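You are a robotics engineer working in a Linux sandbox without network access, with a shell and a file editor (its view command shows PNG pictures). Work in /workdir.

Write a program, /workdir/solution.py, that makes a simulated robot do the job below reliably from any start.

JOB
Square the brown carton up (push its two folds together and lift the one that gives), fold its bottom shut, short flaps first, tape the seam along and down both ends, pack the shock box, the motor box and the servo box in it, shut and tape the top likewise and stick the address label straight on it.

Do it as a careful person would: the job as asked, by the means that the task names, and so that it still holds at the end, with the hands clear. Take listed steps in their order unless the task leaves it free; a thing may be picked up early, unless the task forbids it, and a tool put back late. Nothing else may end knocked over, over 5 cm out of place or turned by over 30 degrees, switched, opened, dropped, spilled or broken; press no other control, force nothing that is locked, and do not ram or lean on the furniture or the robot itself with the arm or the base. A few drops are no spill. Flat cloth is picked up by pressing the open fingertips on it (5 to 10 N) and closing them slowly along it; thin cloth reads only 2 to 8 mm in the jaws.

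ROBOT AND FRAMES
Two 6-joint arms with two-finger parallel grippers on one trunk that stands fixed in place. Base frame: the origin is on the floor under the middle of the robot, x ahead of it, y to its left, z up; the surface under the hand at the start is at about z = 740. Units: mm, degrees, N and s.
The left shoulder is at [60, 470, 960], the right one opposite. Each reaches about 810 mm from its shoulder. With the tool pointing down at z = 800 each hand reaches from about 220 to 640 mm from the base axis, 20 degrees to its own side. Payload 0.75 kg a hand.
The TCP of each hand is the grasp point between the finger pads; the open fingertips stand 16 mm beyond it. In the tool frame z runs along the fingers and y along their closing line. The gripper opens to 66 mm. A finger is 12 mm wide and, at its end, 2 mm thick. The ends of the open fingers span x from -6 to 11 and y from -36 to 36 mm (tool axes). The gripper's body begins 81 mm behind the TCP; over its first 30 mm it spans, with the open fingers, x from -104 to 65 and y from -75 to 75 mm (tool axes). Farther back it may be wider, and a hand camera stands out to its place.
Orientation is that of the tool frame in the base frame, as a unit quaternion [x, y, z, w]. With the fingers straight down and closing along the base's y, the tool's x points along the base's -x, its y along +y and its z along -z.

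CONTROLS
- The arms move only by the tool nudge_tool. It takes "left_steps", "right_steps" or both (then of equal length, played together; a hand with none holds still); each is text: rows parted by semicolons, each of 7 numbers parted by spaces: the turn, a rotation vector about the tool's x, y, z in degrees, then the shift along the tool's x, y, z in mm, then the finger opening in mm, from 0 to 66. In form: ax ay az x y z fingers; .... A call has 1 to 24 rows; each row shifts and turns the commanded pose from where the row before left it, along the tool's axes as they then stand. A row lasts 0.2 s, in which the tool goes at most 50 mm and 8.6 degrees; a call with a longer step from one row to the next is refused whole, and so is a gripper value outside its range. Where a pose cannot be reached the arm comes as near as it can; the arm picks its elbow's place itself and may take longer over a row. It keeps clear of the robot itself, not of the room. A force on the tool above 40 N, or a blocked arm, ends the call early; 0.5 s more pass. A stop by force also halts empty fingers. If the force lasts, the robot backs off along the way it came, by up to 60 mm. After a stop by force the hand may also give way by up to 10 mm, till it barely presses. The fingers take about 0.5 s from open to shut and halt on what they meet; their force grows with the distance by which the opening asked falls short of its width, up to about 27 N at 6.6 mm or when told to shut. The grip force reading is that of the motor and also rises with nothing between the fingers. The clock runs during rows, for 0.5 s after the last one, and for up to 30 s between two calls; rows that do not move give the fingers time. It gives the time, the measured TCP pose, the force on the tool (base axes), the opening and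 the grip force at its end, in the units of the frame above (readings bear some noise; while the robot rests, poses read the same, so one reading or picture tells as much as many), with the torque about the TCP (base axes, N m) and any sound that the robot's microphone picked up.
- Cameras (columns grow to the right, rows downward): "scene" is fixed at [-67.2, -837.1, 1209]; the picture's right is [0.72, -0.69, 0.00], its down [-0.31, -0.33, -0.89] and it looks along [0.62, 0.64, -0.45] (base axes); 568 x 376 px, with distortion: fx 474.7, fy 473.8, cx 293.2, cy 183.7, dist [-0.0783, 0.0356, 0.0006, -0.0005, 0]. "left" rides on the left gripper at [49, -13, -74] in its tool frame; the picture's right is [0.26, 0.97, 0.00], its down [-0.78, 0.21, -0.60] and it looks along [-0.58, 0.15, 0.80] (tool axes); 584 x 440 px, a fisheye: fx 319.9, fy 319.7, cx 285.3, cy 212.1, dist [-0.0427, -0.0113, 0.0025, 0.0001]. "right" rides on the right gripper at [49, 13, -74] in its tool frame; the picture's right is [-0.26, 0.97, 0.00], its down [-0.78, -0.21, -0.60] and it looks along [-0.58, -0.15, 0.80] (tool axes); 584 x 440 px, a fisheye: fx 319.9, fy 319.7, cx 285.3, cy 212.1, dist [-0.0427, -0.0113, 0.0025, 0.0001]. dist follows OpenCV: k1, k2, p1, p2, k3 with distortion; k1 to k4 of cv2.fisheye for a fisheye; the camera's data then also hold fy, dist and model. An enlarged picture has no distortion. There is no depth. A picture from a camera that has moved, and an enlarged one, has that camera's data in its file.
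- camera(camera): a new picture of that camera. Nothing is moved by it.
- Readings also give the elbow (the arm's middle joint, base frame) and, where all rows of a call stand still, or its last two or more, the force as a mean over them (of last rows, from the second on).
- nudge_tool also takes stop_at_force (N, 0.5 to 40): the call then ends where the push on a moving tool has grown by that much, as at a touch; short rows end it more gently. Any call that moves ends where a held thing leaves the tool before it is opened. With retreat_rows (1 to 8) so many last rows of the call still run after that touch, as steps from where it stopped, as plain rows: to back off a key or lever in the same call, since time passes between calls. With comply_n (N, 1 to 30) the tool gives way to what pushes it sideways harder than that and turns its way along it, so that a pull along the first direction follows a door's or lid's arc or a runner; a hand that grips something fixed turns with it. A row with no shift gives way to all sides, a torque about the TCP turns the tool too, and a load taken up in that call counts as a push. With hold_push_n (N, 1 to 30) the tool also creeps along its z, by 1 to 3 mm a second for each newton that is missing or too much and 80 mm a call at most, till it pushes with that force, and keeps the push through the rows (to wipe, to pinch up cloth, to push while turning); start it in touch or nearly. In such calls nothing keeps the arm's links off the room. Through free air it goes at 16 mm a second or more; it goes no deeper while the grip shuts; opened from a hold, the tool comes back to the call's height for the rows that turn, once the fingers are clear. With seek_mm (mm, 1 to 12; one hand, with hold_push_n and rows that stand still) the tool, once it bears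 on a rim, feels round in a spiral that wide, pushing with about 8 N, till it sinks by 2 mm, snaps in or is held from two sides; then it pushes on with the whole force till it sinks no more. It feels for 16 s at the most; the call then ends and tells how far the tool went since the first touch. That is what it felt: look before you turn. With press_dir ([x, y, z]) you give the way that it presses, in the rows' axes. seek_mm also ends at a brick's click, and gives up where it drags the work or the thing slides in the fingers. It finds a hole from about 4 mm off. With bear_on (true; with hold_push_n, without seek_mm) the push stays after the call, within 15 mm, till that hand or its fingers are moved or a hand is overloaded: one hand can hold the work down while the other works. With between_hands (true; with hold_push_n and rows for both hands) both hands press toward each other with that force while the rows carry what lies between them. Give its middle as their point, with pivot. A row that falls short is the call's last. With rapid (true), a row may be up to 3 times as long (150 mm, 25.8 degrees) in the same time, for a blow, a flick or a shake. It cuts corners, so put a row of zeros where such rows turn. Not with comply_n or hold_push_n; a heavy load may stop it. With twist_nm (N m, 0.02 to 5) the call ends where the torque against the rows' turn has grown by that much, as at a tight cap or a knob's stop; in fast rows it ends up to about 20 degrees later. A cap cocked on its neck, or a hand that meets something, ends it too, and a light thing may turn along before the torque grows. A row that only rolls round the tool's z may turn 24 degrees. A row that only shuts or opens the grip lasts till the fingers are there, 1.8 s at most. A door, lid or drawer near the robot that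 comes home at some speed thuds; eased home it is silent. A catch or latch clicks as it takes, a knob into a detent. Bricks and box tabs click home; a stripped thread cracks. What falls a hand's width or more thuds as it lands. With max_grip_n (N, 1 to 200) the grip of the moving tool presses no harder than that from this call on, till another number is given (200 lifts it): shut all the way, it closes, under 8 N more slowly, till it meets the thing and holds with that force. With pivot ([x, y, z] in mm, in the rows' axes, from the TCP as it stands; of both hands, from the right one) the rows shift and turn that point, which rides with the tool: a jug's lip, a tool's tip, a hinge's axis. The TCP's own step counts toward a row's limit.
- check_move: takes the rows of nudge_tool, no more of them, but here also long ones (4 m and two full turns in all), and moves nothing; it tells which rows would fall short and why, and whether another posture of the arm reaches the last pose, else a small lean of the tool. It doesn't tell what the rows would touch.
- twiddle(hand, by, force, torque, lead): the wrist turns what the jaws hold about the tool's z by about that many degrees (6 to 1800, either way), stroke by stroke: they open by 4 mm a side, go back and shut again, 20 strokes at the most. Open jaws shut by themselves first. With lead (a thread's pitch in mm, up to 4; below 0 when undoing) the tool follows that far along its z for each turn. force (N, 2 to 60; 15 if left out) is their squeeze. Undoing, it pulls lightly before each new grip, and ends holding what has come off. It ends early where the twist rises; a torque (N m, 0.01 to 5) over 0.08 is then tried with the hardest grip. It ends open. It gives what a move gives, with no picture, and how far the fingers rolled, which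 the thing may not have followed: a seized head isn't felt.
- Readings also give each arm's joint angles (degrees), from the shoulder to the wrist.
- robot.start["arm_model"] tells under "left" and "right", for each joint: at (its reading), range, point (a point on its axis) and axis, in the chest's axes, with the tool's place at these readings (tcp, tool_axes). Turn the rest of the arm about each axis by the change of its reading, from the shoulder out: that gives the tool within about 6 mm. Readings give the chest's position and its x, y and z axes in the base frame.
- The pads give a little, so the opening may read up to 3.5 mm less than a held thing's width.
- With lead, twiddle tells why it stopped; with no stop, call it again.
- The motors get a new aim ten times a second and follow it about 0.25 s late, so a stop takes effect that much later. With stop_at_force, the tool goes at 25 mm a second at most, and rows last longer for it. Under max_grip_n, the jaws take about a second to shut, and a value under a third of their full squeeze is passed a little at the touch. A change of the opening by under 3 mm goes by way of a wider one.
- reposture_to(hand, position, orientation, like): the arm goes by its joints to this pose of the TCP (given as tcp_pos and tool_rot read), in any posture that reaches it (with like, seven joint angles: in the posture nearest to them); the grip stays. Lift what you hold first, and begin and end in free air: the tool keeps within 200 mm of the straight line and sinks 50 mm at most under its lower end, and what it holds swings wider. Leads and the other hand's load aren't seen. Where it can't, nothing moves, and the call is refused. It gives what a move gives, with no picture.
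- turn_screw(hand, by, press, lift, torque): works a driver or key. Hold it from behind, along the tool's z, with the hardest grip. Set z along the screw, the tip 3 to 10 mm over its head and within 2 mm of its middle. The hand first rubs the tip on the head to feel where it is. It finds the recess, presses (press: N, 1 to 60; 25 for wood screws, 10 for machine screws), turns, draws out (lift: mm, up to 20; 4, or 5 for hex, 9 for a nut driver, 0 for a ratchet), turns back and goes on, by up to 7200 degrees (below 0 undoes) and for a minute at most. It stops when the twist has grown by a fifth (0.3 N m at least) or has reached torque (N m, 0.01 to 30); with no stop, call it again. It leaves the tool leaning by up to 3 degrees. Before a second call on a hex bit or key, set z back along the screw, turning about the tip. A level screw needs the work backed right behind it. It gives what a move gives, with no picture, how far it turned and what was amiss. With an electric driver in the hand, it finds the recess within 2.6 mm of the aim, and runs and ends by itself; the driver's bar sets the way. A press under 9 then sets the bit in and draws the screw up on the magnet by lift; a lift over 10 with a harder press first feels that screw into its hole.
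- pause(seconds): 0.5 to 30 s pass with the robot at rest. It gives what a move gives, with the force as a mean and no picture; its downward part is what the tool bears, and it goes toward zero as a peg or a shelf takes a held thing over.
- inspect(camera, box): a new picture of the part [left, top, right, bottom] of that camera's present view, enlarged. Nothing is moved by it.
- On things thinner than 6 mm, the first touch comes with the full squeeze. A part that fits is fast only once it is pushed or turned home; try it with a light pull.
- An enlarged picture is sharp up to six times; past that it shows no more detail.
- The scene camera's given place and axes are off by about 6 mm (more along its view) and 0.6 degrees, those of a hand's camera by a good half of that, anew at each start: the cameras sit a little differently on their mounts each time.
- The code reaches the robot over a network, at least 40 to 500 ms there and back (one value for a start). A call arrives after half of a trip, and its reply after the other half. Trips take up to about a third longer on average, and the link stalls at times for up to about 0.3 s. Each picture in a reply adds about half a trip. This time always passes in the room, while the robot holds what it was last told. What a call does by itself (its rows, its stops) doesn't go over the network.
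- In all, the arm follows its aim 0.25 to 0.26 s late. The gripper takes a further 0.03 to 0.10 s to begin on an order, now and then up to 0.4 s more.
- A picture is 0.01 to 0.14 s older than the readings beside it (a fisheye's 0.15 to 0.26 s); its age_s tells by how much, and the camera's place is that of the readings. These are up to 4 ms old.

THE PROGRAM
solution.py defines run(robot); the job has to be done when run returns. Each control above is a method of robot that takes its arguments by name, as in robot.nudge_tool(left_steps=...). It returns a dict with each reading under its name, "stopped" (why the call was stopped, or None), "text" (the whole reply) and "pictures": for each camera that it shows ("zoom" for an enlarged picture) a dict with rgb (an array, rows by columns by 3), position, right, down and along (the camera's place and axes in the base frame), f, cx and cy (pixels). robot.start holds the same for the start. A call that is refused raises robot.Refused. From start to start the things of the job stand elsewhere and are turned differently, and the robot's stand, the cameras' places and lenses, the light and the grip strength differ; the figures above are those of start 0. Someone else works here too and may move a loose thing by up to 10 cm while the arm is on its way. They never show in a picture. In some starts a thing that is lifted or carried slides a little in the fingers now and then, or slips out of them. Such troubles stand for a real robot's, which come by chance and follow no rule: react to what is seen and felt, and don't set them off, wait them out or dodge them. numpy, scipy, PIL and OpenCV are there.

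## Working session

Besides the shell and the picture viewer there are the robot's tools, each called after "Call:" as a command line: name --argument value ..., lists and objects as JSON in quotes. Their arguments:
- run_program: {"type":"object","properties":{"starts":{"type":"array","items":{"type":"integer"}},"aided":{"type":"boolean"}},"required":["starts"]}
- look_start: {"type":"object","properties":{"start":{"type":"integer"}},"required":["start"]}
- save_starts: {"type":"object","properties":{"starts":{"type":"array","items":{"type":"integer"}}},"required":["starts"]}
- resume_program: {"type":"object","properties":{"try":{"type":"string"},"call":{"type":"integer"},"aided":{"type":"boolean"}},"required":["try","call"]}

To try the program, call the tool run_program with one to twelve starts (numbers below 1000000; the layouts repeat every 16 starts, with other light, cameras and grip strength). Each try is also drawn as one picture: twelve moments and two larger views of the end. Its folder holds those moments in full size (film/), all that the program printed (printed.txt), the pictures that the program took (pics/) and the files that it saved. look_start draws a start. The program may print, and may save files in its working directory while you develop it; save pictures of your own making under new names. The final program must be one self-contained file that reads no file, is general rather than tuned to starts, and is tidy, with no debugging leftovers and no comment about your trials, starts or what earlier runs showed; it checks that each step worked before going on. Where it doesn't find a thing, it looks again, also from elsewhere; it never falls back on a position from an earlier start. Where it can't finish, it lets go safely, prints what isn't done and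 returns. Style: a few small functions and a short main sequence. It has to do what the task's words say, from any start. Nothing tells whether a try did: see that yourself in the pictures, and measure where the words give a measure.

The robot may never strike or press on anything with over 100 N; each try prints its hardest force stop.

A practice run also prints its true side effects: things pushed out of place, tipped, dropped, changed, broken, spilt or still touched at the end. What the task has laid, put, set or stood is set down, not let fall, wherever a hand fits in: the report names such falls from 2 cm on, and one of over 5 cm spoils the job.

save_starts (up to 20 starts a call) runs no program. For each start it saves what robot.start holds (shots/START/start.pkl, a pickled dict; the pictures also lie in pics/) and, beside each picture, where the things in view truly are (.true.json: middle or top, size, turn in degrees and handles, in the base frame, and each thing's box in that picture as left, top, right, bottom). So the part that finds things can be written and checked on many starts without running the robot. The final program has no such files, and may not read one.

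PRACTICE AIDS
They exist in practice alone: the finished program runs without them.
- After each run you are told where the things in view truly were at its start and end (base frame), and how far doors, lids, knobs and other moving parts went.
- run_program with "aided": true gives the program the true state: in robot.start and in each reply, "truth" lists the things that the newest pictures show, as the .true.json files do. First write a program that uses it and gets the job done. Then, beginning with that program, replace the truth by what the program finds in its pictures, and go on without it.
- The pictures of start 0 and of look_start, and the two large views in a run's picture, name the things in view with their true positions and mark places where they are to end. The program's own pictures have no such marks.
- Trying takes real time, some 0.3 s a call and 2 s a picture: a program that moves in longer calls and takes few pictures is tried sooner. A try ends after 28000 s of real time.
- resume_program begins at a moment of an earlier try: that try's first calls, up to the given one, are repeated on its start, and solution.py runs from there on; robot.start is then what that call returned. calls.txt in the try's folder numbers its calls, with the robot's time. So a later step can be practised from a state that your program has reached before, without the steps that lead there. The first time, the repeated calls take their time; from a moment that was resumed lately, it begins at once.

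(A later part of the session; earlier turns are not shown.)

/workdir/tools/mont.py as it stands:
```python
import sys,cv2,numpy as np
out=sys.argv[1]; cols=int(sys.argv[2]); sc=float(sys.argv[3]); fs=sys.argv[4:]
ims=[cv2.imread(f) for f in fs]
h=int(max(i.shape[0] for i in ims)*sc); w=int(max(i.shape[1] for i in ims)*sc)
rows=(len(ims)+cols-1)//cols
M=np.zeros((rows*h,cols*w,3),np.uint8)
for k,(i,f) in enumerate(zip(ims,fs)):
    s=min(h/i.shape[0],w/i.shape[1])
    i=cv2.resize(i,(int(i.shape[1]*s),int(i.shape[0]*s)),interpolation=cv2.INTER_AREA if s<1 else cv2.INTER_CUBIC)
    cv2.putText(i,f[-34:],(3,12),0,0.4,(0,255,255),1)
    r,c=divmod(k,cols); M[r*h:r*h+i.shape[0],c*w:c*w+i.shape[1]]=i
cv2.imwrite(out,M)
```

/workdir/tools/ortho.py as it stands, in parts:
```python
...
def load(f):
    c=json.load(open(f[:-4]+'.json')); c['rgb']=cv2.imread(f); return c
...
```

```bash
cd /workdir; ls; ls src tools; cat src/core.py
```

```text
pics
runs
shots
solution.py
src
start0
tmp
tools
src:
core.py
dbg.py
e1.py
e1_025.py
e1_026.py
e1_027.py
e1_031.py
e1_033.py
e_sq.py
lib0.py

tools:
cam0.py
dry.py
gam.py
jerr.py
last.sh
mk.py
mont.py
ortho.py
seam.py
stiff.py
top.py
top2.py
import cv2
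import numpy as np
from scipy.optimize import least_squares
from scipy.spatial.transform import Rotation

X, Y, Z = np.eye(3)
TABLE = 740.0


class Failed(Exception):
    """A step of the job could not be done."""


# ---------------------------------------------------------------- geometry

def sin(deg):
    return np.sin(np.radians(deg))


def cos(deg):
    return np.cos(np.radians(deg))


def unit(v):
    return np.asarray(v, float) / np.linalg.norm(v)


def heading(v):
    return np.degrees(np.arctan2(v[1], v[0]))


def wrap(deg, period=360):
    return (deg + period / 2) % period - period / 2


def turn(axis, deg=1.0):
    return Rotation.from_rotvec(np.asarray(axis, float) * deg, degrees=True).as_matrix()


def rotvec(R):
    return Rotation.from_matrix(R).as_rotvec(degrees=True)


def axes(z, x):
    """The orientation with its z along z and its x as near to x as can be."""
    z = unit(z)
    y = unit(np.cross(z, x))
    return np.column_stack([np.cross(y, z), y, z])


def pointing(azimuth, tilt=0.0, roll=0.0):
    """Fingers raised by tilt from straight down toward azimuth; without roll the camera is below."""
    return turn(Z, azimuth) @ turn(Y, 180 - tilt) @ turn(Z, roll)


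class Pose:
    """A place p with axes R. For a hand, p lies between the fingertips and gap is their opening."""

    def __init__(self, p=(0, 0, 0), R=np.eye(3), gap=None):
        self.p, self.R, self.gap = np.array(p, float), R, gap

    def __matmul__(self, other):
        return Pose(self.at(other.p), self.R @ other.R, other.gap)

    def __add__(self, shift):
        return Pose(self.p + shift, self.R, self.gap)

    def at(self, points):
        return np.asarray(points, float) @ self.R.T + self.p

    def inverse(self):
        return Pose(-self.p @ self.R, self.R.T)

    def opened(self, gap):
        return Pose(self.p, self.R, gap)

    def toward(self, other, part):
        R = self.R @ turn(rotvec(self.R.T @ other.R), part)
        return Pose(self.p + (other.p - self.p) * part, R, other.gap)

    @property
    def yaw(self):
        return heading(self.R[:, 0])


def placed(x, y, yaw, z=TABLE):
    return Pose((x, y, z), turn(Z, yaw))


# ---------------------------------------------------------------- arms

class Arm:
    """One arm's kinematics, and the commands that make up for its soft joints."""

    UPPER, FORE, HAND = np.array([59.55, 0, 300]), 300.0, np.array([3, 0, 216.0])
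    TIP = np.array([3, 0, 16.0])
    FLANGE = np.column_stack([-Z, Y, X])
    LIMITS = np.array([[-175, -104, 14, -165, -105, -175], [175, 70, 178, 165, 126, 175]])
    STIFFNESS = np.array([1.1, 6.0, 4.0, 1.2, 1.1, 0.2])    # N m per degree

    def __init__(self, name, side):
        self.name = name
        self.shoulder = np.array([60, -470 * side, 960.0])
        self.signs = np.array([side, 1, 1, side, 1, side])
        self.drag = np.zeros(6)
        self.push = np.zeros(3)
        self.goal = self.sent = self.pose = self.joints = self.force = None

    def forward(self, joints):
        q = joints * self.signs
        upper = turn(Z, q[0]) @ turn(Y, q[1])
        fore = upper @ turn(Y, q[2] - 90)
        R = fore @ Rotation.from_euler("XYX", q[3:], degrees=True).as_matrix() @ self.FLANGE
        return Pose(self.shoulder + upper @ self.UPPER + fore[:, 0] * self.FORE + R @ self.HAND, R)

    def wrist(self, pose):
        return pose.at(-self.HAND) - self.shoulder

    def stretch(self, pose):
        return np.linalg.norm(self.wrist(pose))

    def postures(self, pose):
        """The two sets of joint angles that reach pose."""
        w, upper = self.wrist(pose), np.linalg.norm(self.UPPER)
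        d = min(np.linalg.norm(w), upper + self.FORE - 0.01)
        bend = np.degrees(np.arccos((d * d - upper ** 2 - self.FORE ** 2) / (2 * upper * self.FORE)))
        rise = np.degrees(np.arcsin(unit(w)[2]) + np.arcsin(self.FORE * sin(bend) / d))
        crook = np.degrees(np.arcsin(self.UPPER[0] / upper))
        arm = [heading(w), 90 - rise - crook, bend + crook]
        fore = turn(Z, arm[0]) @ turn(Y, bend - rise)
        a, b, c = Rotation.from_matrix(fore.T @ pose.R @ self.FLANGE.T).as_euler("XYX", degrees=True)
        return [np.r_[arm, a, b, c] * self.signs, np.r_[arm, wrap(a + 180), -b, wrap(c + 180)] * self.signs]

    def follow(self, pose, joints):
        """The joint angles for pose that continue from joints."""
        return min((joints + wrap(q - joints) for q in self.postures(pose)), key=lambda q: abs(q - joints).max())

    def margin(self, joints):
        return min((joints - self.LIMITS[0]).min(), (self.LIMITS[1] - joints).min())

    def room(self, path, joints):
        """How far the joints stay from their ends along path, starting from joints."""
        least = self.margin(joints)
        for a, b in zip(path, path[1:]):
            for part in (0.25, 0.5, 0.75, 1):
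                joints = self.follow(a.toward(b, part), joints)
                least = min(least, self.margin(joints))
        return least

    def way_to(self, path):
        """Poses that lead to path[0] by turning the joints evenly, without the hand dipping on the way."""
        start = self.joints
        end = max(self.postures(path[0]), key=lambda q: min(self.room(path, q), 6) - abs(q - start).max() / 1000)
        count = 1 + int(max(abs(end - start).max() / 7, np.linalg.norm(path[0].p - self.goal.p) / 33))
        way = []
        for part in np.arange(1, count) / count:
            q = start + (end - start) * part
            for _ in range(3):
                pose = self.forward(q)
                dip = self.goal.toward(path[0], part).p[2] - pose.p[2]
                q[:3] = self.postures(pose + Z * max(dip, 0) * 0.7)[0][:3]
            way.append(self.forward(q).opened(path[0].gap))
        return way + [path[0]]

    def command(self, pose, push):
        """What to send so that the hand comes to pose against sag and friction, pushing with push."""
        q = self.follow(pose, self.joints)
        self.drag = np.clip(self.drag + (q - self.joints) / 0.2, -1, 1)
        self.joints, self.goal, self.push = q, pose, push
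        out = np.hypot(*self.wrist(pose)[:2]) / 400
        friction = np.array([0.15, 0.2 + 0.42 * out, 0.3, 0.18, 0.22, 0.05])
        sag = np.array([0, 0.25 + 0.67 * out, 0.35, 0, 0, 0])
        if push.any():
            here = self.forward(q).p
            levers = np.array([self.forward(q + d).p - here for d in np.eye(6) * np.degrees(0.001)])
            q = q + levers @ push / self.STIFFNESS
        return self.forward(q + friction * self.drag - sag).opened(pose.gap)

    def row(self, pose, push):
        """One row of nudge_tool."""
        to = self.command(pose, push) @ Pose(-self.TIP)
        step, self.sent = self.sent.inverse() @ to, to
        return " ".join(f"{v:.4f}" for v in (*rotvec(step.R), *step.p, pose.gap))

    def read(self, reply):
        tcp = Pose(reply[self.name + "_tcp_pos"], Rotation.from_quat(reply[self.name + "_tool_rot"]).as_matrix())
        self.pose = tcp @ Pose(self.TIP, gap=reply[self.name + "_grip_width"])
        self.force = np.array(reply[self.name + "_force"])
        self.angles = np.delete(reply[self.name + "_joint angles"], 2)

    def rest(self, gap):
        """Take the measured pose as the commanded one, as the robot does after a stop."""
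        self.goal, self.sent = self.pose.opened(gap), self.pose @ Pose(-self.TIP)
        self.joints, self.push = self.follow(self.pose, self.angles), np.zeros(3)


class Rig:
    """Moves the two arms along paths of fingertip poses."""

    def __init__(self, robot):
        self.robot = robot
        self.arms = self.left, self.right = Arm("left", -1), Arm("right", 1)
        self.read(robot.pause(seconds=0.5))
        for arm in self.arms:
            arm.rest(min(arm.pose.gap, 66))
            if not globals().get("STATE"):
                robot.reposture_to(hand=arm.name, position=arm.sent.p.tolist(), like=np.insert(arm.angles, 2, 0).tolist(),
                                   orientation=Rotation.from_matrix(arm.sent.R).as_quat().tolist())

    def read(self, reply):
        self.reply = reply
        for arm in self.arms:
            arm.read(reply)

    def move(self, paths, speed=30, spin=7, push=None, **options):
        """Play the arms' paths together, at so many mm and degrees a row. Returns why it stopped early."""
        paths = {arm: path if isinstance(path, list) else [path] for arm, path in paths.items()}
        steps = [{arm: arm.goal for arm in paths}]
        for k in range(max(map(len, paths.values()))):
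            here = steps[-1]
            there = {arm: path[min(k, len(path) - 1)] for arm, path in paths.items()}
            there = {arm: to.opened(here[arm].gap) if to.gap is None else to for arm, to in there.items()}
            legs = [here[arm].inverse() @ there[arm] for arm in paths]
            count = 1 + int(max(max(np.linalg.norm(s.p) / speed, np.linalg.norm(rotvec(s.R)) / spin) for s in legs))
            steps += [{arm: here[arm].toward(there[arm], (i + 1) / count) for arm in paths} for i in range(count)]
        for first in range(1, len(steps), 24):
            rows = {arm: [] for arm in paths}
            for k, step in enumerate(steps[first:first + 24], first):
                for arm in paths:
                    change = (push or {}).get(arm, 0) - arm.push
                    change *= min(1, max(3 / (np.linalg.norm(change) + 1e-9), 1 / (len(steps) - k)))
                    rows[arm].append(arm.row(step[arm], arm.push + change))
            self.read(self.robot.nudge_tool(**{a.name + "_steps": ";".join(r) for a, r in rows.items()}, **options))
            if "out of reach" in self.reply["text"]:
                raise Failed("a hand cannot reach its place")
            if self.reply["stopped"]:
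                for arm in paths:
                    arm.rest(arm.goal.gap)
                return self.reply["stopped"]
        return None

    def travel(self, paths, **options):
        """Bring each arm to the first pose of its path, in the posture from which the rest is easiest."""
        paths = {arm: path if isinstance(path, list) else [path] for arm, path in paths.items()}
        self.move({arm: arm.way_to(path) for arm, path in paths.items()}, **{"speed": 38, "spin": 7.5, **options})

    def grip(self, arm, gap, **options):
        self.move({arm: [arm.goal.opened(gap)] * 2}, push={arm: arm.push}, **options)
        return arm.pose.gap
```

```bash
cd /workdir; cat src/dbg.py; echo ------; cat src/e1.py; echo ------; cat tools/mk.py; echo -----; cat tools/last.sh
```

```text
# ---- development aids (not part of the final program)
import pickle, sys
np.set_printoptions(precision=1, suppress=True, linewidth=200)
class Spy:
    def __init__(s, robot): s.r = robot; s.start = robot.start; s.Refused = robot.Refused; s.truth = {}; s.told = {}; s.n = 0; s.log = []; s.quiet = False; s.rig = None; s.note(robot.start)
    def note(s, r):
        if r.get("pictures"):
            for t in r.get("truth", []): s.truth[t["name"].replace("brown carton ", "")] = t
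    def tell(s, r):
        out = {}
        for t in sorted(r.get("truth", []), key=lambda t: t["name"]):
            n = t["name"].replace("brown carton ", "")
            if "now" in t: out[n] = "".join(w[0] for w in n.split()) + f"={round(t['now'])}"
            elif "centre" in t and "shirt" not in n: out[n] = f"{n.split()[-1] if 'box' not in n else n[:5]}{np.array(t.get('centre'), int)}y{t.get('yaw')}t{t.get('tilt')}"
            elif n == "inside": out[n] = f"in{np.array(t.get('top'), int)}"
        new = [o for n, o in out.items() if s.told.get(n) != o]; s.told.update(out)
        if new: print(f"{s.n}   T:", *new)
    def __getattr__(s, k):
        def f(**kw):
            s.n += 1; r = getattr(s.r, k)(**kw); s.note(r); g = getattr(s, "rig", None)
            s.log.append((s.n, k, {a: b for a, b in kw.items() if "steps" not in a}, {a: b for a, b in r.items() if a not in ("pictures", "text")}, g and [(a.goal.p, a.goal.R, a.goal.gap, a.sent.p, a.sent.R, a.drag, a.push, a.joints) for a in g.arms]))
            if k in ("camera", "inspect"): s.tell(r)
            elif g:
                extra = [l for l in r["text"].split("\n") if "stopped" in l or "reach" in l or "sound" in l.lower() or "heard" in l]
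                for a in g.arms:
                    if (a.name + "_steps" in kw or kw.get("hand") == a.name) and (extra or not s.quiet):
                        a.read(r); fr = sys._getframe(1)
                        while fr.f_code.co_name in ("move", "swing", "travel", "grip"): fr = fr.f_back
                        print(f"{s.n} {fr.f_code.co_name[:9]} {a.name[0]} {np.round(a.pose.p).astype(int)} e{a.pose.p - a.goal.p} r{np.round(rotvec(a.pose.R @ a.goal.R.T)).astype(int)} F{np.round(a.force).astype(int)} g{a.pose.gap}".replace("  ", " ").replace("[ ", "["), *[e[:150] for e in extra]); extra = []
            return r
        return f
def zoom(g, P, half=200):
    c = g.scene = getattr(g, "scene", None) or g.robot.start.get("pictures", {}).get("scene") or g.robot.camera(camera="scene")["pictures"]["scene"]
    q = np.array([c["right"], c["down"], c["along"]]) @ (P - np.array(c["position"]))
    u, v, k = c["cx"] + c["f"] * q[0] / q[2], c["cy"] + c["f"] * q[1] / q[2], c["f"] * half / q[2]
    g.robot.inspect(camera="scene", box=[int(b) for b in [max(0, u - 1.5 * k), max(0, v - k), min(568, u + 1.5 * k), min(376, v + k)]])
def pic(g, cam="scene"): return g.robot.camera(camera=cam)["pictures"][cam]
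def run(robot):
    spy = Spy(robot); g = (Job if "Job" in globals() else Rig)(spy); spy.rig = g
    if "STATE" in globals():
        spy.n += STATE[0]; spy.truth = {**STATE[2], **spy.truth}
        for a, v in zip(g.arms, STATE[1]):
            v = [np.array(x) for x in v]
            a.goal, a.sent, a.drag, a.push, a.joints = Pose(v[0], v[1], float(v[2])), Pose(v[3], v[4]), v[5], v[6], v[7]
    try: main(g)
    except Failed as e: print("FAILED", e)
    finally: pickle.dump(spy.log, open("log.pkl", "wb")); print(" " * 2700)
------
def main(g):
    L,R=g.arms
    t=g.robot.truth["inside"]; B=placed(*t["top"][:2],t["yaw"]+180,914.5)
    def fork(s,phi,x,gap): return B@placed(0,0,90+90*s,0)@Pose((-104,-75,0),turn(X,-phi))@Pose((x,0,48),pointing(0,70,180),gap)
    both=lambda *a:{L:[fork(1,*x) for x in a],R:[fork(-1,*x) for x in a]}
    g.move({R:R.goal+B.R@(-150,30,20)})
    g.travel({R:[fork(-1,0,-40,66)+Z*50,fork(-1,65,32,0)]}); g.move(both((0,-30,66))); pic(g,"left"); pic(g,"right")
    g.move(both((0,32,66)),speed=15); g.move(both(*[(0,32,w) for w in (50,35,20,10,0,0)])); pic(g)
    g.move(both(*[(p,32,0) for p in (15,30,45)]),speed=8,spin=5); zoom(g,B.p)
    g.move(both(*[(p,32,0) for p in (60,72)]),speed=8,spin=5); zoom(g,B.p)
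    g.move(both(*[(p,32,0) for p in (82,)]),speed=8,spin=5); g.robot.pause(seconds=8); zoom(g,B.p)
    g.move(both((60,32,0),(45,32,0),(45,32,24),(45,32,24),(45,-25,24)),speed=12,spin=5); zoom(g,B.p)
    t=g.robot.truth["inside"]; B=placed(*t["top"][:2],t["yaw"]+180,914.5)
    hold=lambda x,z,w: B@Pose((104-x,0,z),pointing(180,58,180),w)
    g.move({L:[hold(-20,75,66),hold(55,75,66)]}); pic(g,"left")
    g.move({L:[hold(55,45,66),hold(55,25,56),hold(55,8,46)]},speed=6,push={L:-Z*16}); pic(g,"left"); pic(g,"right"); zoom(g,B.p)
------
"""mk.py exp.py [start | rundir:call] [v]: builds solution.py from the parts and dry-runs it."""
import sys,os,pickle,json,io,contextlib,importlib
sys.path[:0]=['.','src']
import numpy as np, lib0
from lib0 import *
exp,where=sys.argv[1],sys.argv[2]
parts=[p for p in('core','vision','job') if os.path.exists(f'src/{p}.py')]+['dbg']
src=''.join(open(f'src/{p}.py').read() for p in parts)+open('src/'+exp).read()
reading=None; T={}
if ':' in where:
    d,call=where.split(':'); call=int(call); n=int(d.split('start')[1])%16
    log=[e for e in pickle.load(open(d+'/log.pkl','rb')) if e[0]<=call]
    old=open(d+'/solution.py').read()
    if '\nSTATE=' in old: T=eval(old.split('\nSTATE=')[1].split('\n')[0])[2]
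    for e in log:
        if e[1] in('camera','inspect'):
            for t in e[3].get('truth',[]): T[t['name'].replace('brown carton ','')]=t
        if 'left_tcp_pos' in e[3]: reading=e[3]
    st=[[np.asarray(x).tolist() for x in a] for a in log[-1][4]]
    src+='\nSTATE='+repr((call,st,T))+'\n'
else: n=int(where)%16
open('solution.py','w').write(src)
import solution
GUN={10:([437,-571,769],-3),6:([435,-467,769],-4),15:([503,-643,769],1)}
LIM=np.array([[-175,175],[-104,70],[12,178],[-175,175],[-105,126],[-175,175]])
class Mock:
    class Refused(Exception): pass
    def __init__(s):
        s.start=pickle.load(open(f'shots/{n}/start.pkl','rb')); s.T={}
        for c in ['scene','right','left']:
            for t in json.load(open(f'shots/{n}/pics/000_{c}.true.json'))['things']: s.T[t['name']]=t
        if n in GUN: s.T['red tape gun']=dict(name='red tape gun',centre=GUN[n][0],yaw=GUN[n][1],size=[307,125,58],tilt=0)
        s.T.update({t['name']:t for t in T.values()})
        if reading: s.start.update(reading)
        s.start['truth']=list(s.T.values()); s.n=0; s.out=[]
        s.P={h:(np.array(s.start[h+'_tcp_pos']),Rot.from_quat(s.start[h+'_tool_rot']).as_matrix()) for h in SH}
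        if reading: s.P={h:(np.array(a[3]),np.array(a[4])) for h,a in zip(SH,st)}; s.n=call
        s.q={h:np.delete(s.start[h+'_joint angles'],2) for h in SH}; s.g={L:66,R_:66}
    def reply(s):
        r=dict(s.start); r['text']=''; r['stopped']=None
        for h in SH:
            r[h+'_tcp_pos']=list(s.P[h][0]); r[h+'_tool_rot']=list(Rot.from_matrix(s.P[h][1]).as_quat()); r[h+'_joint angles']=list(np.insert(s.q[h],2,0)); r[h+'_grip_width']=s.g[h]
        return r
    def nudge_tool(s,left_steps=None,right_steps=None,**o):
        s.n+=1; w={}
        rows={h:[[float(x) for x in r.split()] for r in t.split(';')] for h,t in ((L,left_steps),(R_,right_steps)) if t}
        for k in range(len(next(iter(rows.values())))):
            for h in rows:
                r=rows[h][k]; p,R=s.P[h]; p,R=s.P[h]=(p+R@r[3:6],R@Rot.from_rotvec(r[:3],degrees=True).as_matrix()); s.g[h]=r[6]
                if np.linalg.norm(r[:3])>8.6 or np.linalg.norm(r[3:6])>50: w[h,'LONGROW']=1
                qs=[ik(h,p,R,f) for f in (1,-1)]
                if qs[0] is None: w[h,'STRETCH']=round(reach(h,p,R)); continue
                q=min(qs,key=lambda q:abs(q-s.q[h]).max())
                if abs(q-s.q[h]).max()>30: w[h,'JUMP']=np.round(q)
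                s.q[h]=q
                if (q<LIM[:,0]+2).any() or (q>LIM[:,1]-2).any(): w[h,'LIMIT']=np.round(q)
                o_=L if h==R_ else R_; other=np.vstack(list(hand_points(o_,*s.P[o_],s.g[o_]).values()))
                for part,P in hand_points(h,p,R,r[6]).items():
                    ds={n:box_dist(P,t['centre'],turn(Z,t['yaw']),t['size']) for n,t in s.T.items() if n in('label feeder','address label','shock box','motor box','servo box','red tape gun')}
                    ds['platform']=box_dist(P,[-35,0,790],np.eye(3),[400,1300,90])
                    if part!='finger': ds['table']=P[:,2].min()-740
                    if np.linalg.norm(s.P[L][0]-s.P[R_][0])<400: ds['hand']=np.linalg.norm(P[:,None]-other,axis=2).min()-5
                    for nm,d in ds.items():
                        if d<10: w[h,part,nm]=min(round(d),w.get((h,part,nm),99))
        if w or len(sys.argv)>3: s.out.append(f'call {s.n} '+' '.join(f"{'/'.join(k)}={v}" for k,v in w.items())+' '+' '.join(h[0]+str(np.round(s.q[h]).astype(int)) for h in rows))
        return s.reply()
    def reposture_to(s,hand,position,orientation,like):
        s.n+=1; s.P[hand]=(np.array(position),Rot.from_quat(orientation).as_matrix()); q=s.q[hand]=np.delete(like,2)
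        if (q<LIM[:,0]+2).any() or (q>LIM[:,1]-2).any(): s.out.append(f'call {s.n} go LIMIT {hand} {q}')
        return s.reply()
    def __getattr__(s,k):
        def f(**kw):
            s.n+=1; r=s.reply(); r['pictures']=dict(r['pictures'],zoom=r['pictures']['scene']); return r
        return f
if 'nodry' not in sys.argv:
    m=Mock(); solution.DRY=True
    try:
        with contextlib.redirect_stdout(io.StringIO()) as o: solution.run(m)
    finally: print('\n'.join(m.out+[l for l in o.getvalue().split('\n') if 'FAILED' in l]) or 'clear'); os.remove('log.pkl')
-----
#!/bin/bash
# usage: last.sh [cols] [scale] [dir]
d=${3:-$(ls -d runs/* | sort | tail -1)}; echo $d; date
grep -v "^ *$" $d/printed.txt | cut -c1-260 | head -${HEAD:-150}
fs=$(ls $d/pics/*.png | grep -v '/000_')
[ -n "$fs" ] && python3 tools/mont.py tmp/m.jpg ${1:-4} ${2:-0.7} $fs
```

Call:
resume_program --try "runs/033_start6" --call 75 --aided true

```text
start 6: the program ran to its end; ended at 192 s after 25 calls; force stops 0; side effects: parcel back bottom is still touched; parcel front bottom is still touched; picture: runs/034_start6/film.png
truly, at the start (base frame, mm): brown carton middle [503.0, -113.0, 742.0], turned -97.0 degrees; shock box middle [409.0, 196.0, 758.0], turned -77.0 degrees; brown carton inside top [459.0, -108.0, 818.0], turned -97.0 degrees; motor box middle [344.0, 120.0, 767.0], turned -77.0 degrees; servo box middle [319.0, 233.0, 762.0], turned -77.0 degrees; address label middle [585.0, 154.0, 815.0], turned -96.0 degrees; spares board middle [370.0, 177.0, 743.0], turned -77.0 degrees; brown carton left bottom flap middle [423.0, -73.0, 748.0], turned to 0.0 degrees (shut 90.0, open 0.0); brown carton front bottom flap middle [415.0, -103.0, 742.0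], turned to 0.0 degrees (shut 90.0, open 0.0); brown carton back bottom flap middle [398.0, -252.0, 751.0], turned to 0.0 degrees (shut 90.0, open 0.0); brown carton left wall middle [507.0, -83.0, 748.0], turned to 2.0 degrees (shut 90.0, open 0.0); label feeder middle [611.0, 151.0, 777.0], turned -96.0 degrees; brown carton right bottom flap middle [398.0, -282.0, 744.0], turned to -0.0 degrees (shut 90.0, open 0.0); brown carton back wall middle [486.0, -262.0, 751.0], turned to 178.0 degrees (shut 90.0, open 0.0); brown carton left top flap middle [591.0, -93.0, 748.0], turned to 0.0 degrees (shut 90.0, open 0.0); brown carton front top flap middle [592.0, -124.0, 742.0], turned to 0.0 degrees (shut 90.0, open 0.0)
truly, at the end (base frame, mm): brown carton middle [319.0, -251.0, 866.0], turned -78.0 degrees; shock box middle [409.0, 196.0, 758.0], turned -77.0 degrees; brown carton inside top [394.0, -236.0, 911.0], turned -78.0 degrees; motor box middle [344.0, 120.0, 767.0], turned -77.0 degrees; servo box middle [319.0, 233.0, 762.0], turned -77.0 degrees; address label middle [585.0, 154.0, 815.0], turned -96.0 degrees; brown carton left bottom flap middle [379.0, -172.0, 913.0], turned to 90.6 degrees (shut 90.0, open 0.0); brown carton left wall middle [373.0, -134.0, 866.0], turned to 87.4 degrees (shut 90.0, open 0.0); brown carton front bottom flap middle [356.0, -244.0, 918.0], turned to 88.5 degrees (shut 90.0, open 0.0); brown carton back bottom flap middle [433.0, -234.0, 917.0], turned to 90.4 degrees (shut 90.0, open 0.0); brown carton right bottom flap middle [410.0, -306.0, 910.0], turned to 94.8 degrees (shut 90.0, open 0.0); brown carton right wall middle [416.0, -343.0, 866.0], turned to 87.4 degrees (shut 90.0, open 0.0); brown carton back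 wall middle [470.0, -226.0, 866.0], turned to 92.6 degrees (shut 90.0, open 0.0); brown carton left top flap middle [372.0, -134.0, 781.0], turned to -1.0 degrees (shut 90.0, open 0.0); brown carton right top flap middle [416.0, -343.0, 782.0], turned to 0.4 degrees (shut 90.0, open 0.0); brown carton front top flap middle [319.0, -251.0, 778.0], turned to 1.1 degrees (shut 90.0, open 0.0)
truly, parts that move: brown carton left bottom flap turns from 90 (shut) to 0 (open) degrees: 0 at the start, 0 to 143.9 on the way, 90.6 at the end; brown carton front bottom flap turns from 90 (shut) to 0 (open) degrees: 0 at the start, 0 to 88.5 on the way, 88.5 at the end; brown carton back bottom flap turns from 90 (shut) to 0 (open) degrees: 0 at the start, -15.7 to 90.4 on the way, 90.4 at the end; brown carton left wall turns from 90 (shut) to 0 (open) degrees: 2 at the start, 2 to 89.4 on the way, 87.4 at the end; brown carton right bottom flap turns from 90 (shut) to 0 (open) degrees: -0 at the start, -0 to 156.8 on the way, 94.8 at the end; brown carton back wall turns from 90 (shut) to 0 (open) degrees: 178 at the start, 90.6 to 178 on the way, 92.6 at the end; brown carton left top flap turns from 90 (shut) to 0 (open) degrees: 0 at the start, -1.1 to 0 on the way, -1 at the end; brown carton front top flap turns from 90 (shut) to 0 (open) degrees: 0 at the start, -0.3 to 1.4 on the way, 1.1 at the end
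```

```bash
cd /workdir; tools/last.sh 4 0.7
```

```text
runs/034_start6
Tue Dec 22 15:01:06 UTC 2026
77 main r [423 -344 1027] e[-1.3 -0.5 -1.3] r[0 0 -1] F[1 0 -3] g0.0
78 main r [507 -356 1010] e[-1.1 0.6 -2.3] r[0 0 0] F[-8 2 0] g65.6
79 main l [285 -131 958] e[-2.3 0. -5. ] r[1 0 0] F[2 -5 -3] g66.0
79 main r [505 -347 963] e[-0.5 0.3 0. ] r[0 0 0] F[2 -2 1] g65.6
80   T: label[585 154 815]y-96.0t0 carton[ 322 -260  866]y-74.0t90 bbf=-16 bw=93 fbf=0 in[ 396 -239  911] lbf=87 ltf=-1 lw=87 rbf=95 rtf=0 rw=87 motor[344 120 767]y-77.0t0 gun[ 435 -467  769]y-4.0t0 servo[319 233 762]y-77.0t0 shock[409 196 758]y-77.0t0
82 main l [303 -189 960] e[-0.7 1.7 -2.8] r[0 0 0] F[0 5 1] g66.0
82 main r [487 -286 961] e[-0.5 1.5 -1.3] r[0 0 0] F[8 0 -2] g65.6
83 main l [296 -193 960] e[-8.3 -2.5 -2.7] r[0 -1 -1] F[-1 1 0] g2.3
83 main r [487 -284 962] e[-1.2 3.7 -0.4] r[0 1 0] F[6 1 0] g2.4
84   T: carton[ 318 -259  867]y-75.0t90 bbf=-2 btf=1 bw=92 fbf=2 in[ 393 -239  911] lw=88 rw=88
85 main l [322 -186 946] e[-14.4 -4.4 -2.3] r[1 -2 -2] F[-4 4 1] g2.3
85 main r [456 -293 950] e[1.1 4. 1.4] r[0 2 0] F[6 3 1] g2.4
86   T: carton[ 318 -258  867]y-75.0t90 bbf=41 btf=0 bw=93 fbf=43 lbf=89 lw=87 rw=87
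88 main l [332 -184 929] e[-15.5 -6.2 -0.5] r[0 -2 -2] F[-3 -2 2] g2.3
88 main r [446 -297 935] e[1.4 3.5 5.7] r[0 3 -1] F[1 4 11] g2.5
89   T: carton[ 318 -259  867]y-75.0t90 bbf=65 btf=1 fbf=71 in[ 393 -240  912]
90 main l [332 -185 931] e[-17.7 -8.1 10.1] r[-1 -7 -2] F[-6 6 13] g4.4
90 main r [447 -297 936] e[5.2 3.8 15. ] r[0 6 -1] F[4 3 29] g4.8
92   T: carton[ 319 -260  867]y-75.0t90 btf=2 fbf=69
93 main l [320 -126 944] e[-0.8 0.2 -4.5] r[0 0 0] F[4 -6 -3] g24.3
93 main r [470 -351 948] e[-0.6 0.6 -0.3] r[-1 0 0] F[-6 2 1] g24.4
94   T: carton[ 320 -251  866]y-78.0t90 bbf=36 fbf=39 in[ 395 -235  911] lbf=88
95 main l [382 -186 985] e[-3.2 1.2 -4.4] r[0 0 0] F[-6 7 0] g65.7
97 main l [378 -186 922] e[-6.5 0.7 -0.2] r[1 0 -1] F[0 0 18] g46.1
98   T: carton[ 319 -251  866]y-78.0t90 bbf=90 fbf=88 ftf=1 in[ 394 -236  911] lbf=90
```

View /workdir/tmp/m.jpg

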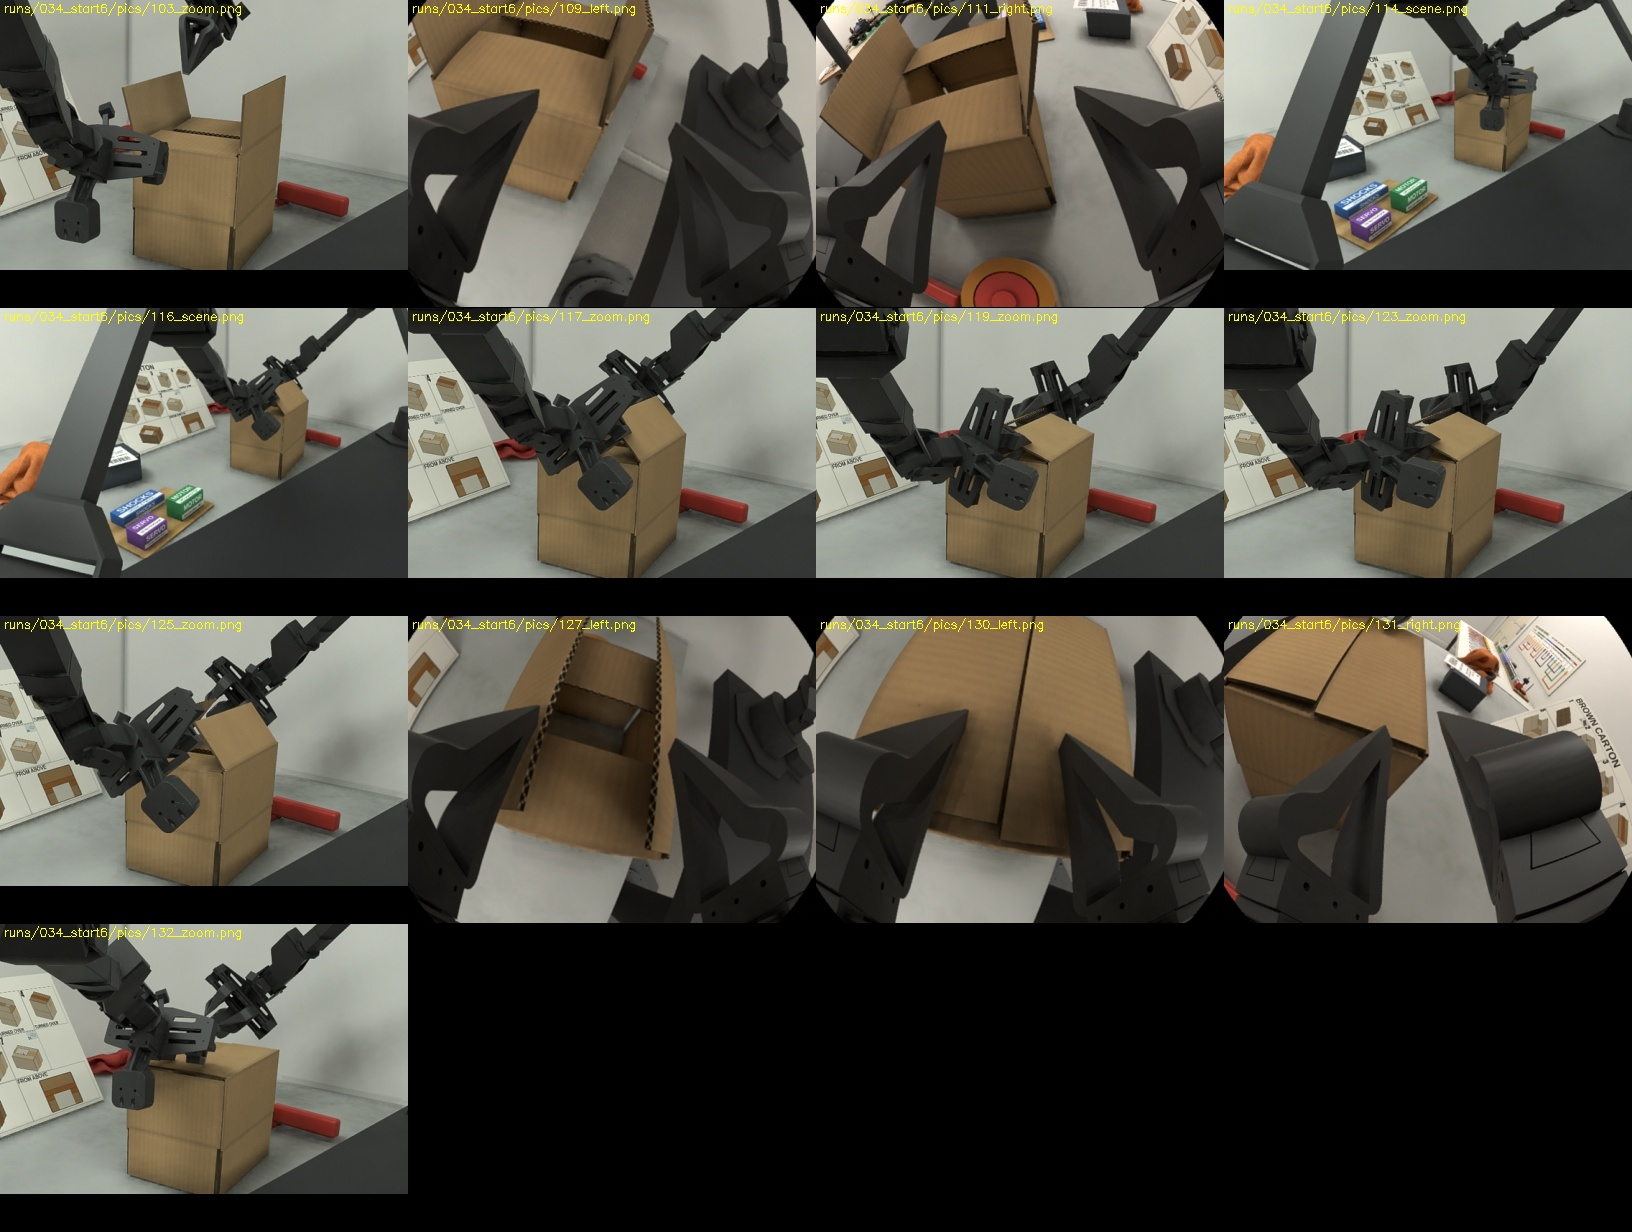

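```bash
cd /workdir; cp src/e1.py src/e1_034.py; cat tools/seam.py; ls runs; ls tmp pics | head -80; grep -l "tape gun" runs/*/printed.txt | head; python3 - <<'E'
import pickle
log=pickle.load(open('runs/034_start6/log.pkl','rb'))
for e in log:
    if e[1]=='camera':
        for t in e[3]['truth']:
            if 'gun' in t['name'] or 'tape' in t['name']: print(t)
        break
E
```

```text
import sys; sys.path.insert(0,'src')
from core import *
np.set_printoptions(precision=0,suppress=True,linewidth=200)
R=Arm("right",1)
def gun(W,u,z,lam):
    # W: x along travel. gun x points down leaning; gun y toward trailing side
    gx=-Z*cos(lam)-X*sin(lam); gy=-X*cos(lam)+Z*sin(lam)
    return W@Pose((u,0,z),np.column_stack([gx,gy,np.cross(gx,gy)]))@Pose((-234.5,32.5,0))
path=[(-130,-35,-25),(-105,12,-10),(0,12,0),(105,12,20),(117,0,45),(117,-55,45),(125,-55,15)]
for flip in (0,180):
  for gam in (-20,0,20,35):
    grip=Pose((40,0,-15),pointing(0,gam,flip))
    for Wp in ((400,-200),(420,-260)):
        out=[]
        for sig in range(0,360,15):
            ms=[]
            for top in (843,916):
                P=[gun(placed(*Wp,sig,top),*p)@grip for p in path]
                m=max(R.room(P,q) for q in R.postures(P[0]))
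                if max(R.stretch(p) for p in P)>590: m=-99
                ms.append(m)
            if min(ms)>0: out.append(f"{sig}:{min(ms):.0f}")
        print(flip,gam,Wp,*out)
003_start0
003_start8
004_start0
005_start0
006_start6
007_start6
008_start6
009_start6
010_start6
011_start6
012_start10
014_start10
015_start10
016_start6
017_start6
018_start6
019_start10
020_start6
021_start6
022_start14
022_start15
023_start6
024_start6
025_start6
026_start6
027_start6
028_start6
029_start6
030_start6
031_start6
032_start6
033_start6
034_start6
pics:

tmp:
m.jpg
m025.jpg
top.jpg
runs/006_start6/printed.txt
runs/007_start6/printed.txt
runs/008_start6/printed.txt
runs/019_start10/printed.txt
{'name': 'red tape gun', 'centre': [435.0, -467.0, 769.0], 'size': [307.0, 125.0, 58.0], 'yaw': -4.0, 'tilt': 0, 'foot_top_z': [740.0, 798.0], 'handles': [[340.0, -477.0, 769.0]]}
```

```bash
cd /workdir; ls runs/003_start0/pics runs/004_start0/pics runs/005_start0/pics runs/019_start10/pics runs/022_start15/pics runs/003_start8/pics | head -120; python3 tools/mont.py tmp/m.jpg 3 1.0 shots/6/pics/000_right.png shots/10/pics/000_right.png shots/15/pics/000_right.png
```

```text
runs/003_start0/pics:
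000_left.json
000_left.png
000_right.json
000_right.png
000_scene.json
000_scene.png
001_zoom.json
001_zoom.png
002_zoom.json
002_zoom.png
003_zoom.json
003_zoom.png
004_zoom.json
004_zoom.png
005_zoom.json
005_zoom.png
006_zoom.json
006_zoom.png
007_zoom.json
007_zoom.png
008_zoom.json
008_zoom.png
009_zoom.json
009_zoom.png
010_zoom.json
010_zoom.png

runs/003_start8/pics:
000_left.json
000_left.png
000_right.json
000_right.png
000_scene.json
000_scene.png
001_zoom.json
001_zoom.png
002_zoom.json
002_zoom.png
003_zoom.json
003_zoom.png
004_zoom.json
004_zoom.png
005_zoom.json
005_zoom.png

runs/004_start0/pics:
000_left.json
000_left.png
000_right.json
000_right.png
000_scene.json
000_scene.png

runs/005_start0/pics:
000_left.json
000_left.png
000_right.json
000_right.png
000_scene.json
000_scene.png
002_zoom.json
002_zoom.png
003_zoom.json
003_zoom.png
011_zoom.json
011_zoom.png
013_zoom.json
013_zoom.png
015_zoom.json
015_zoom.png
018_zoom.json
018_zoom.png
020_zoom.json
020_zoom.png
022_zoom.json
022_zoom.png
025_zoom.json
025_zoom.png
027_zoom.json
027_zoom.png
030_zoom.json
030_zoom.png
032_zoom.json
032_zoom.png

runs/019_start10/pics:
000_left.json
000_left.png
000_right.json
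000_right.png
000_scene.json
000_scene.png
002_right.json
002_right.png
004_zoom.json
004_zoom.png
005_right.json
005_right.png
008_zoom.json
008_zoom.png
009_right.json
009_right.png
012_zoom.json
012_zoom.png
013_right.json
013_right.png
015_zoom.json
015_zoom.png
018_zoom.json
018_zoom.png

runs/022_start15/pics:
000_left.json
000_left.png
000_right.json
000_right.png
000_scene.json
000_scene.png
```

View /workdir/tmp/m.jpg

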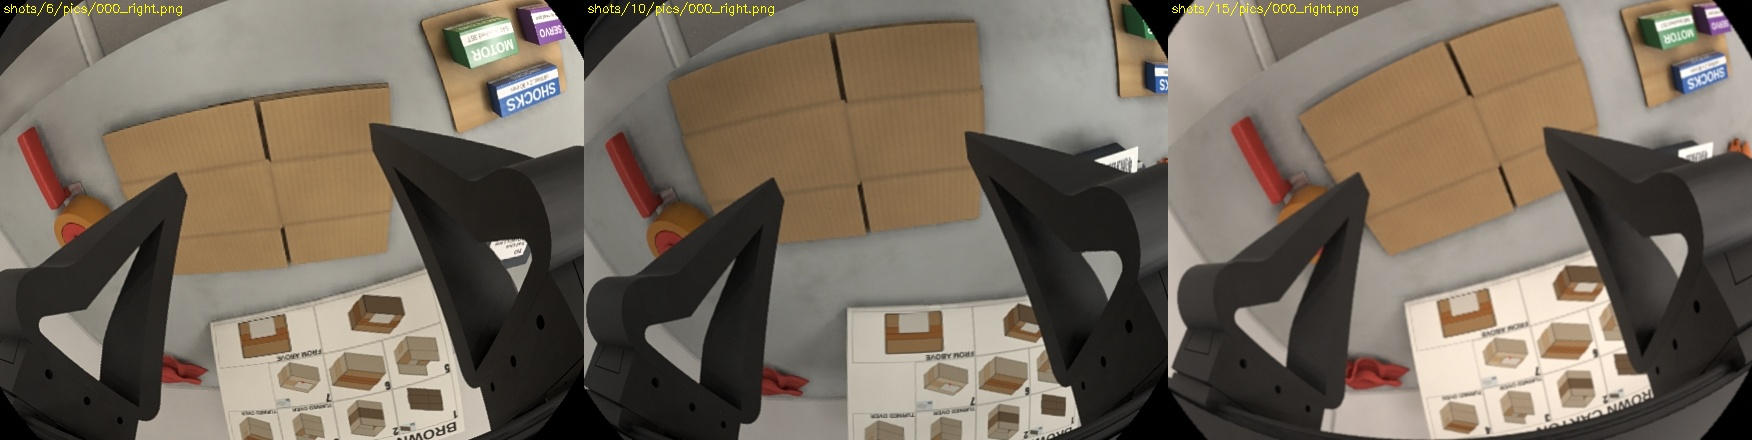

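```bash
cd /workdir; python3 tools/mont.py tmp/m.jpg 3 0.9 runs/019_start10/pics/{002_right,004_zoom,008_zoom,012_zoom,015_zoom,018_zoom}.png
```

```text
(no output)
```

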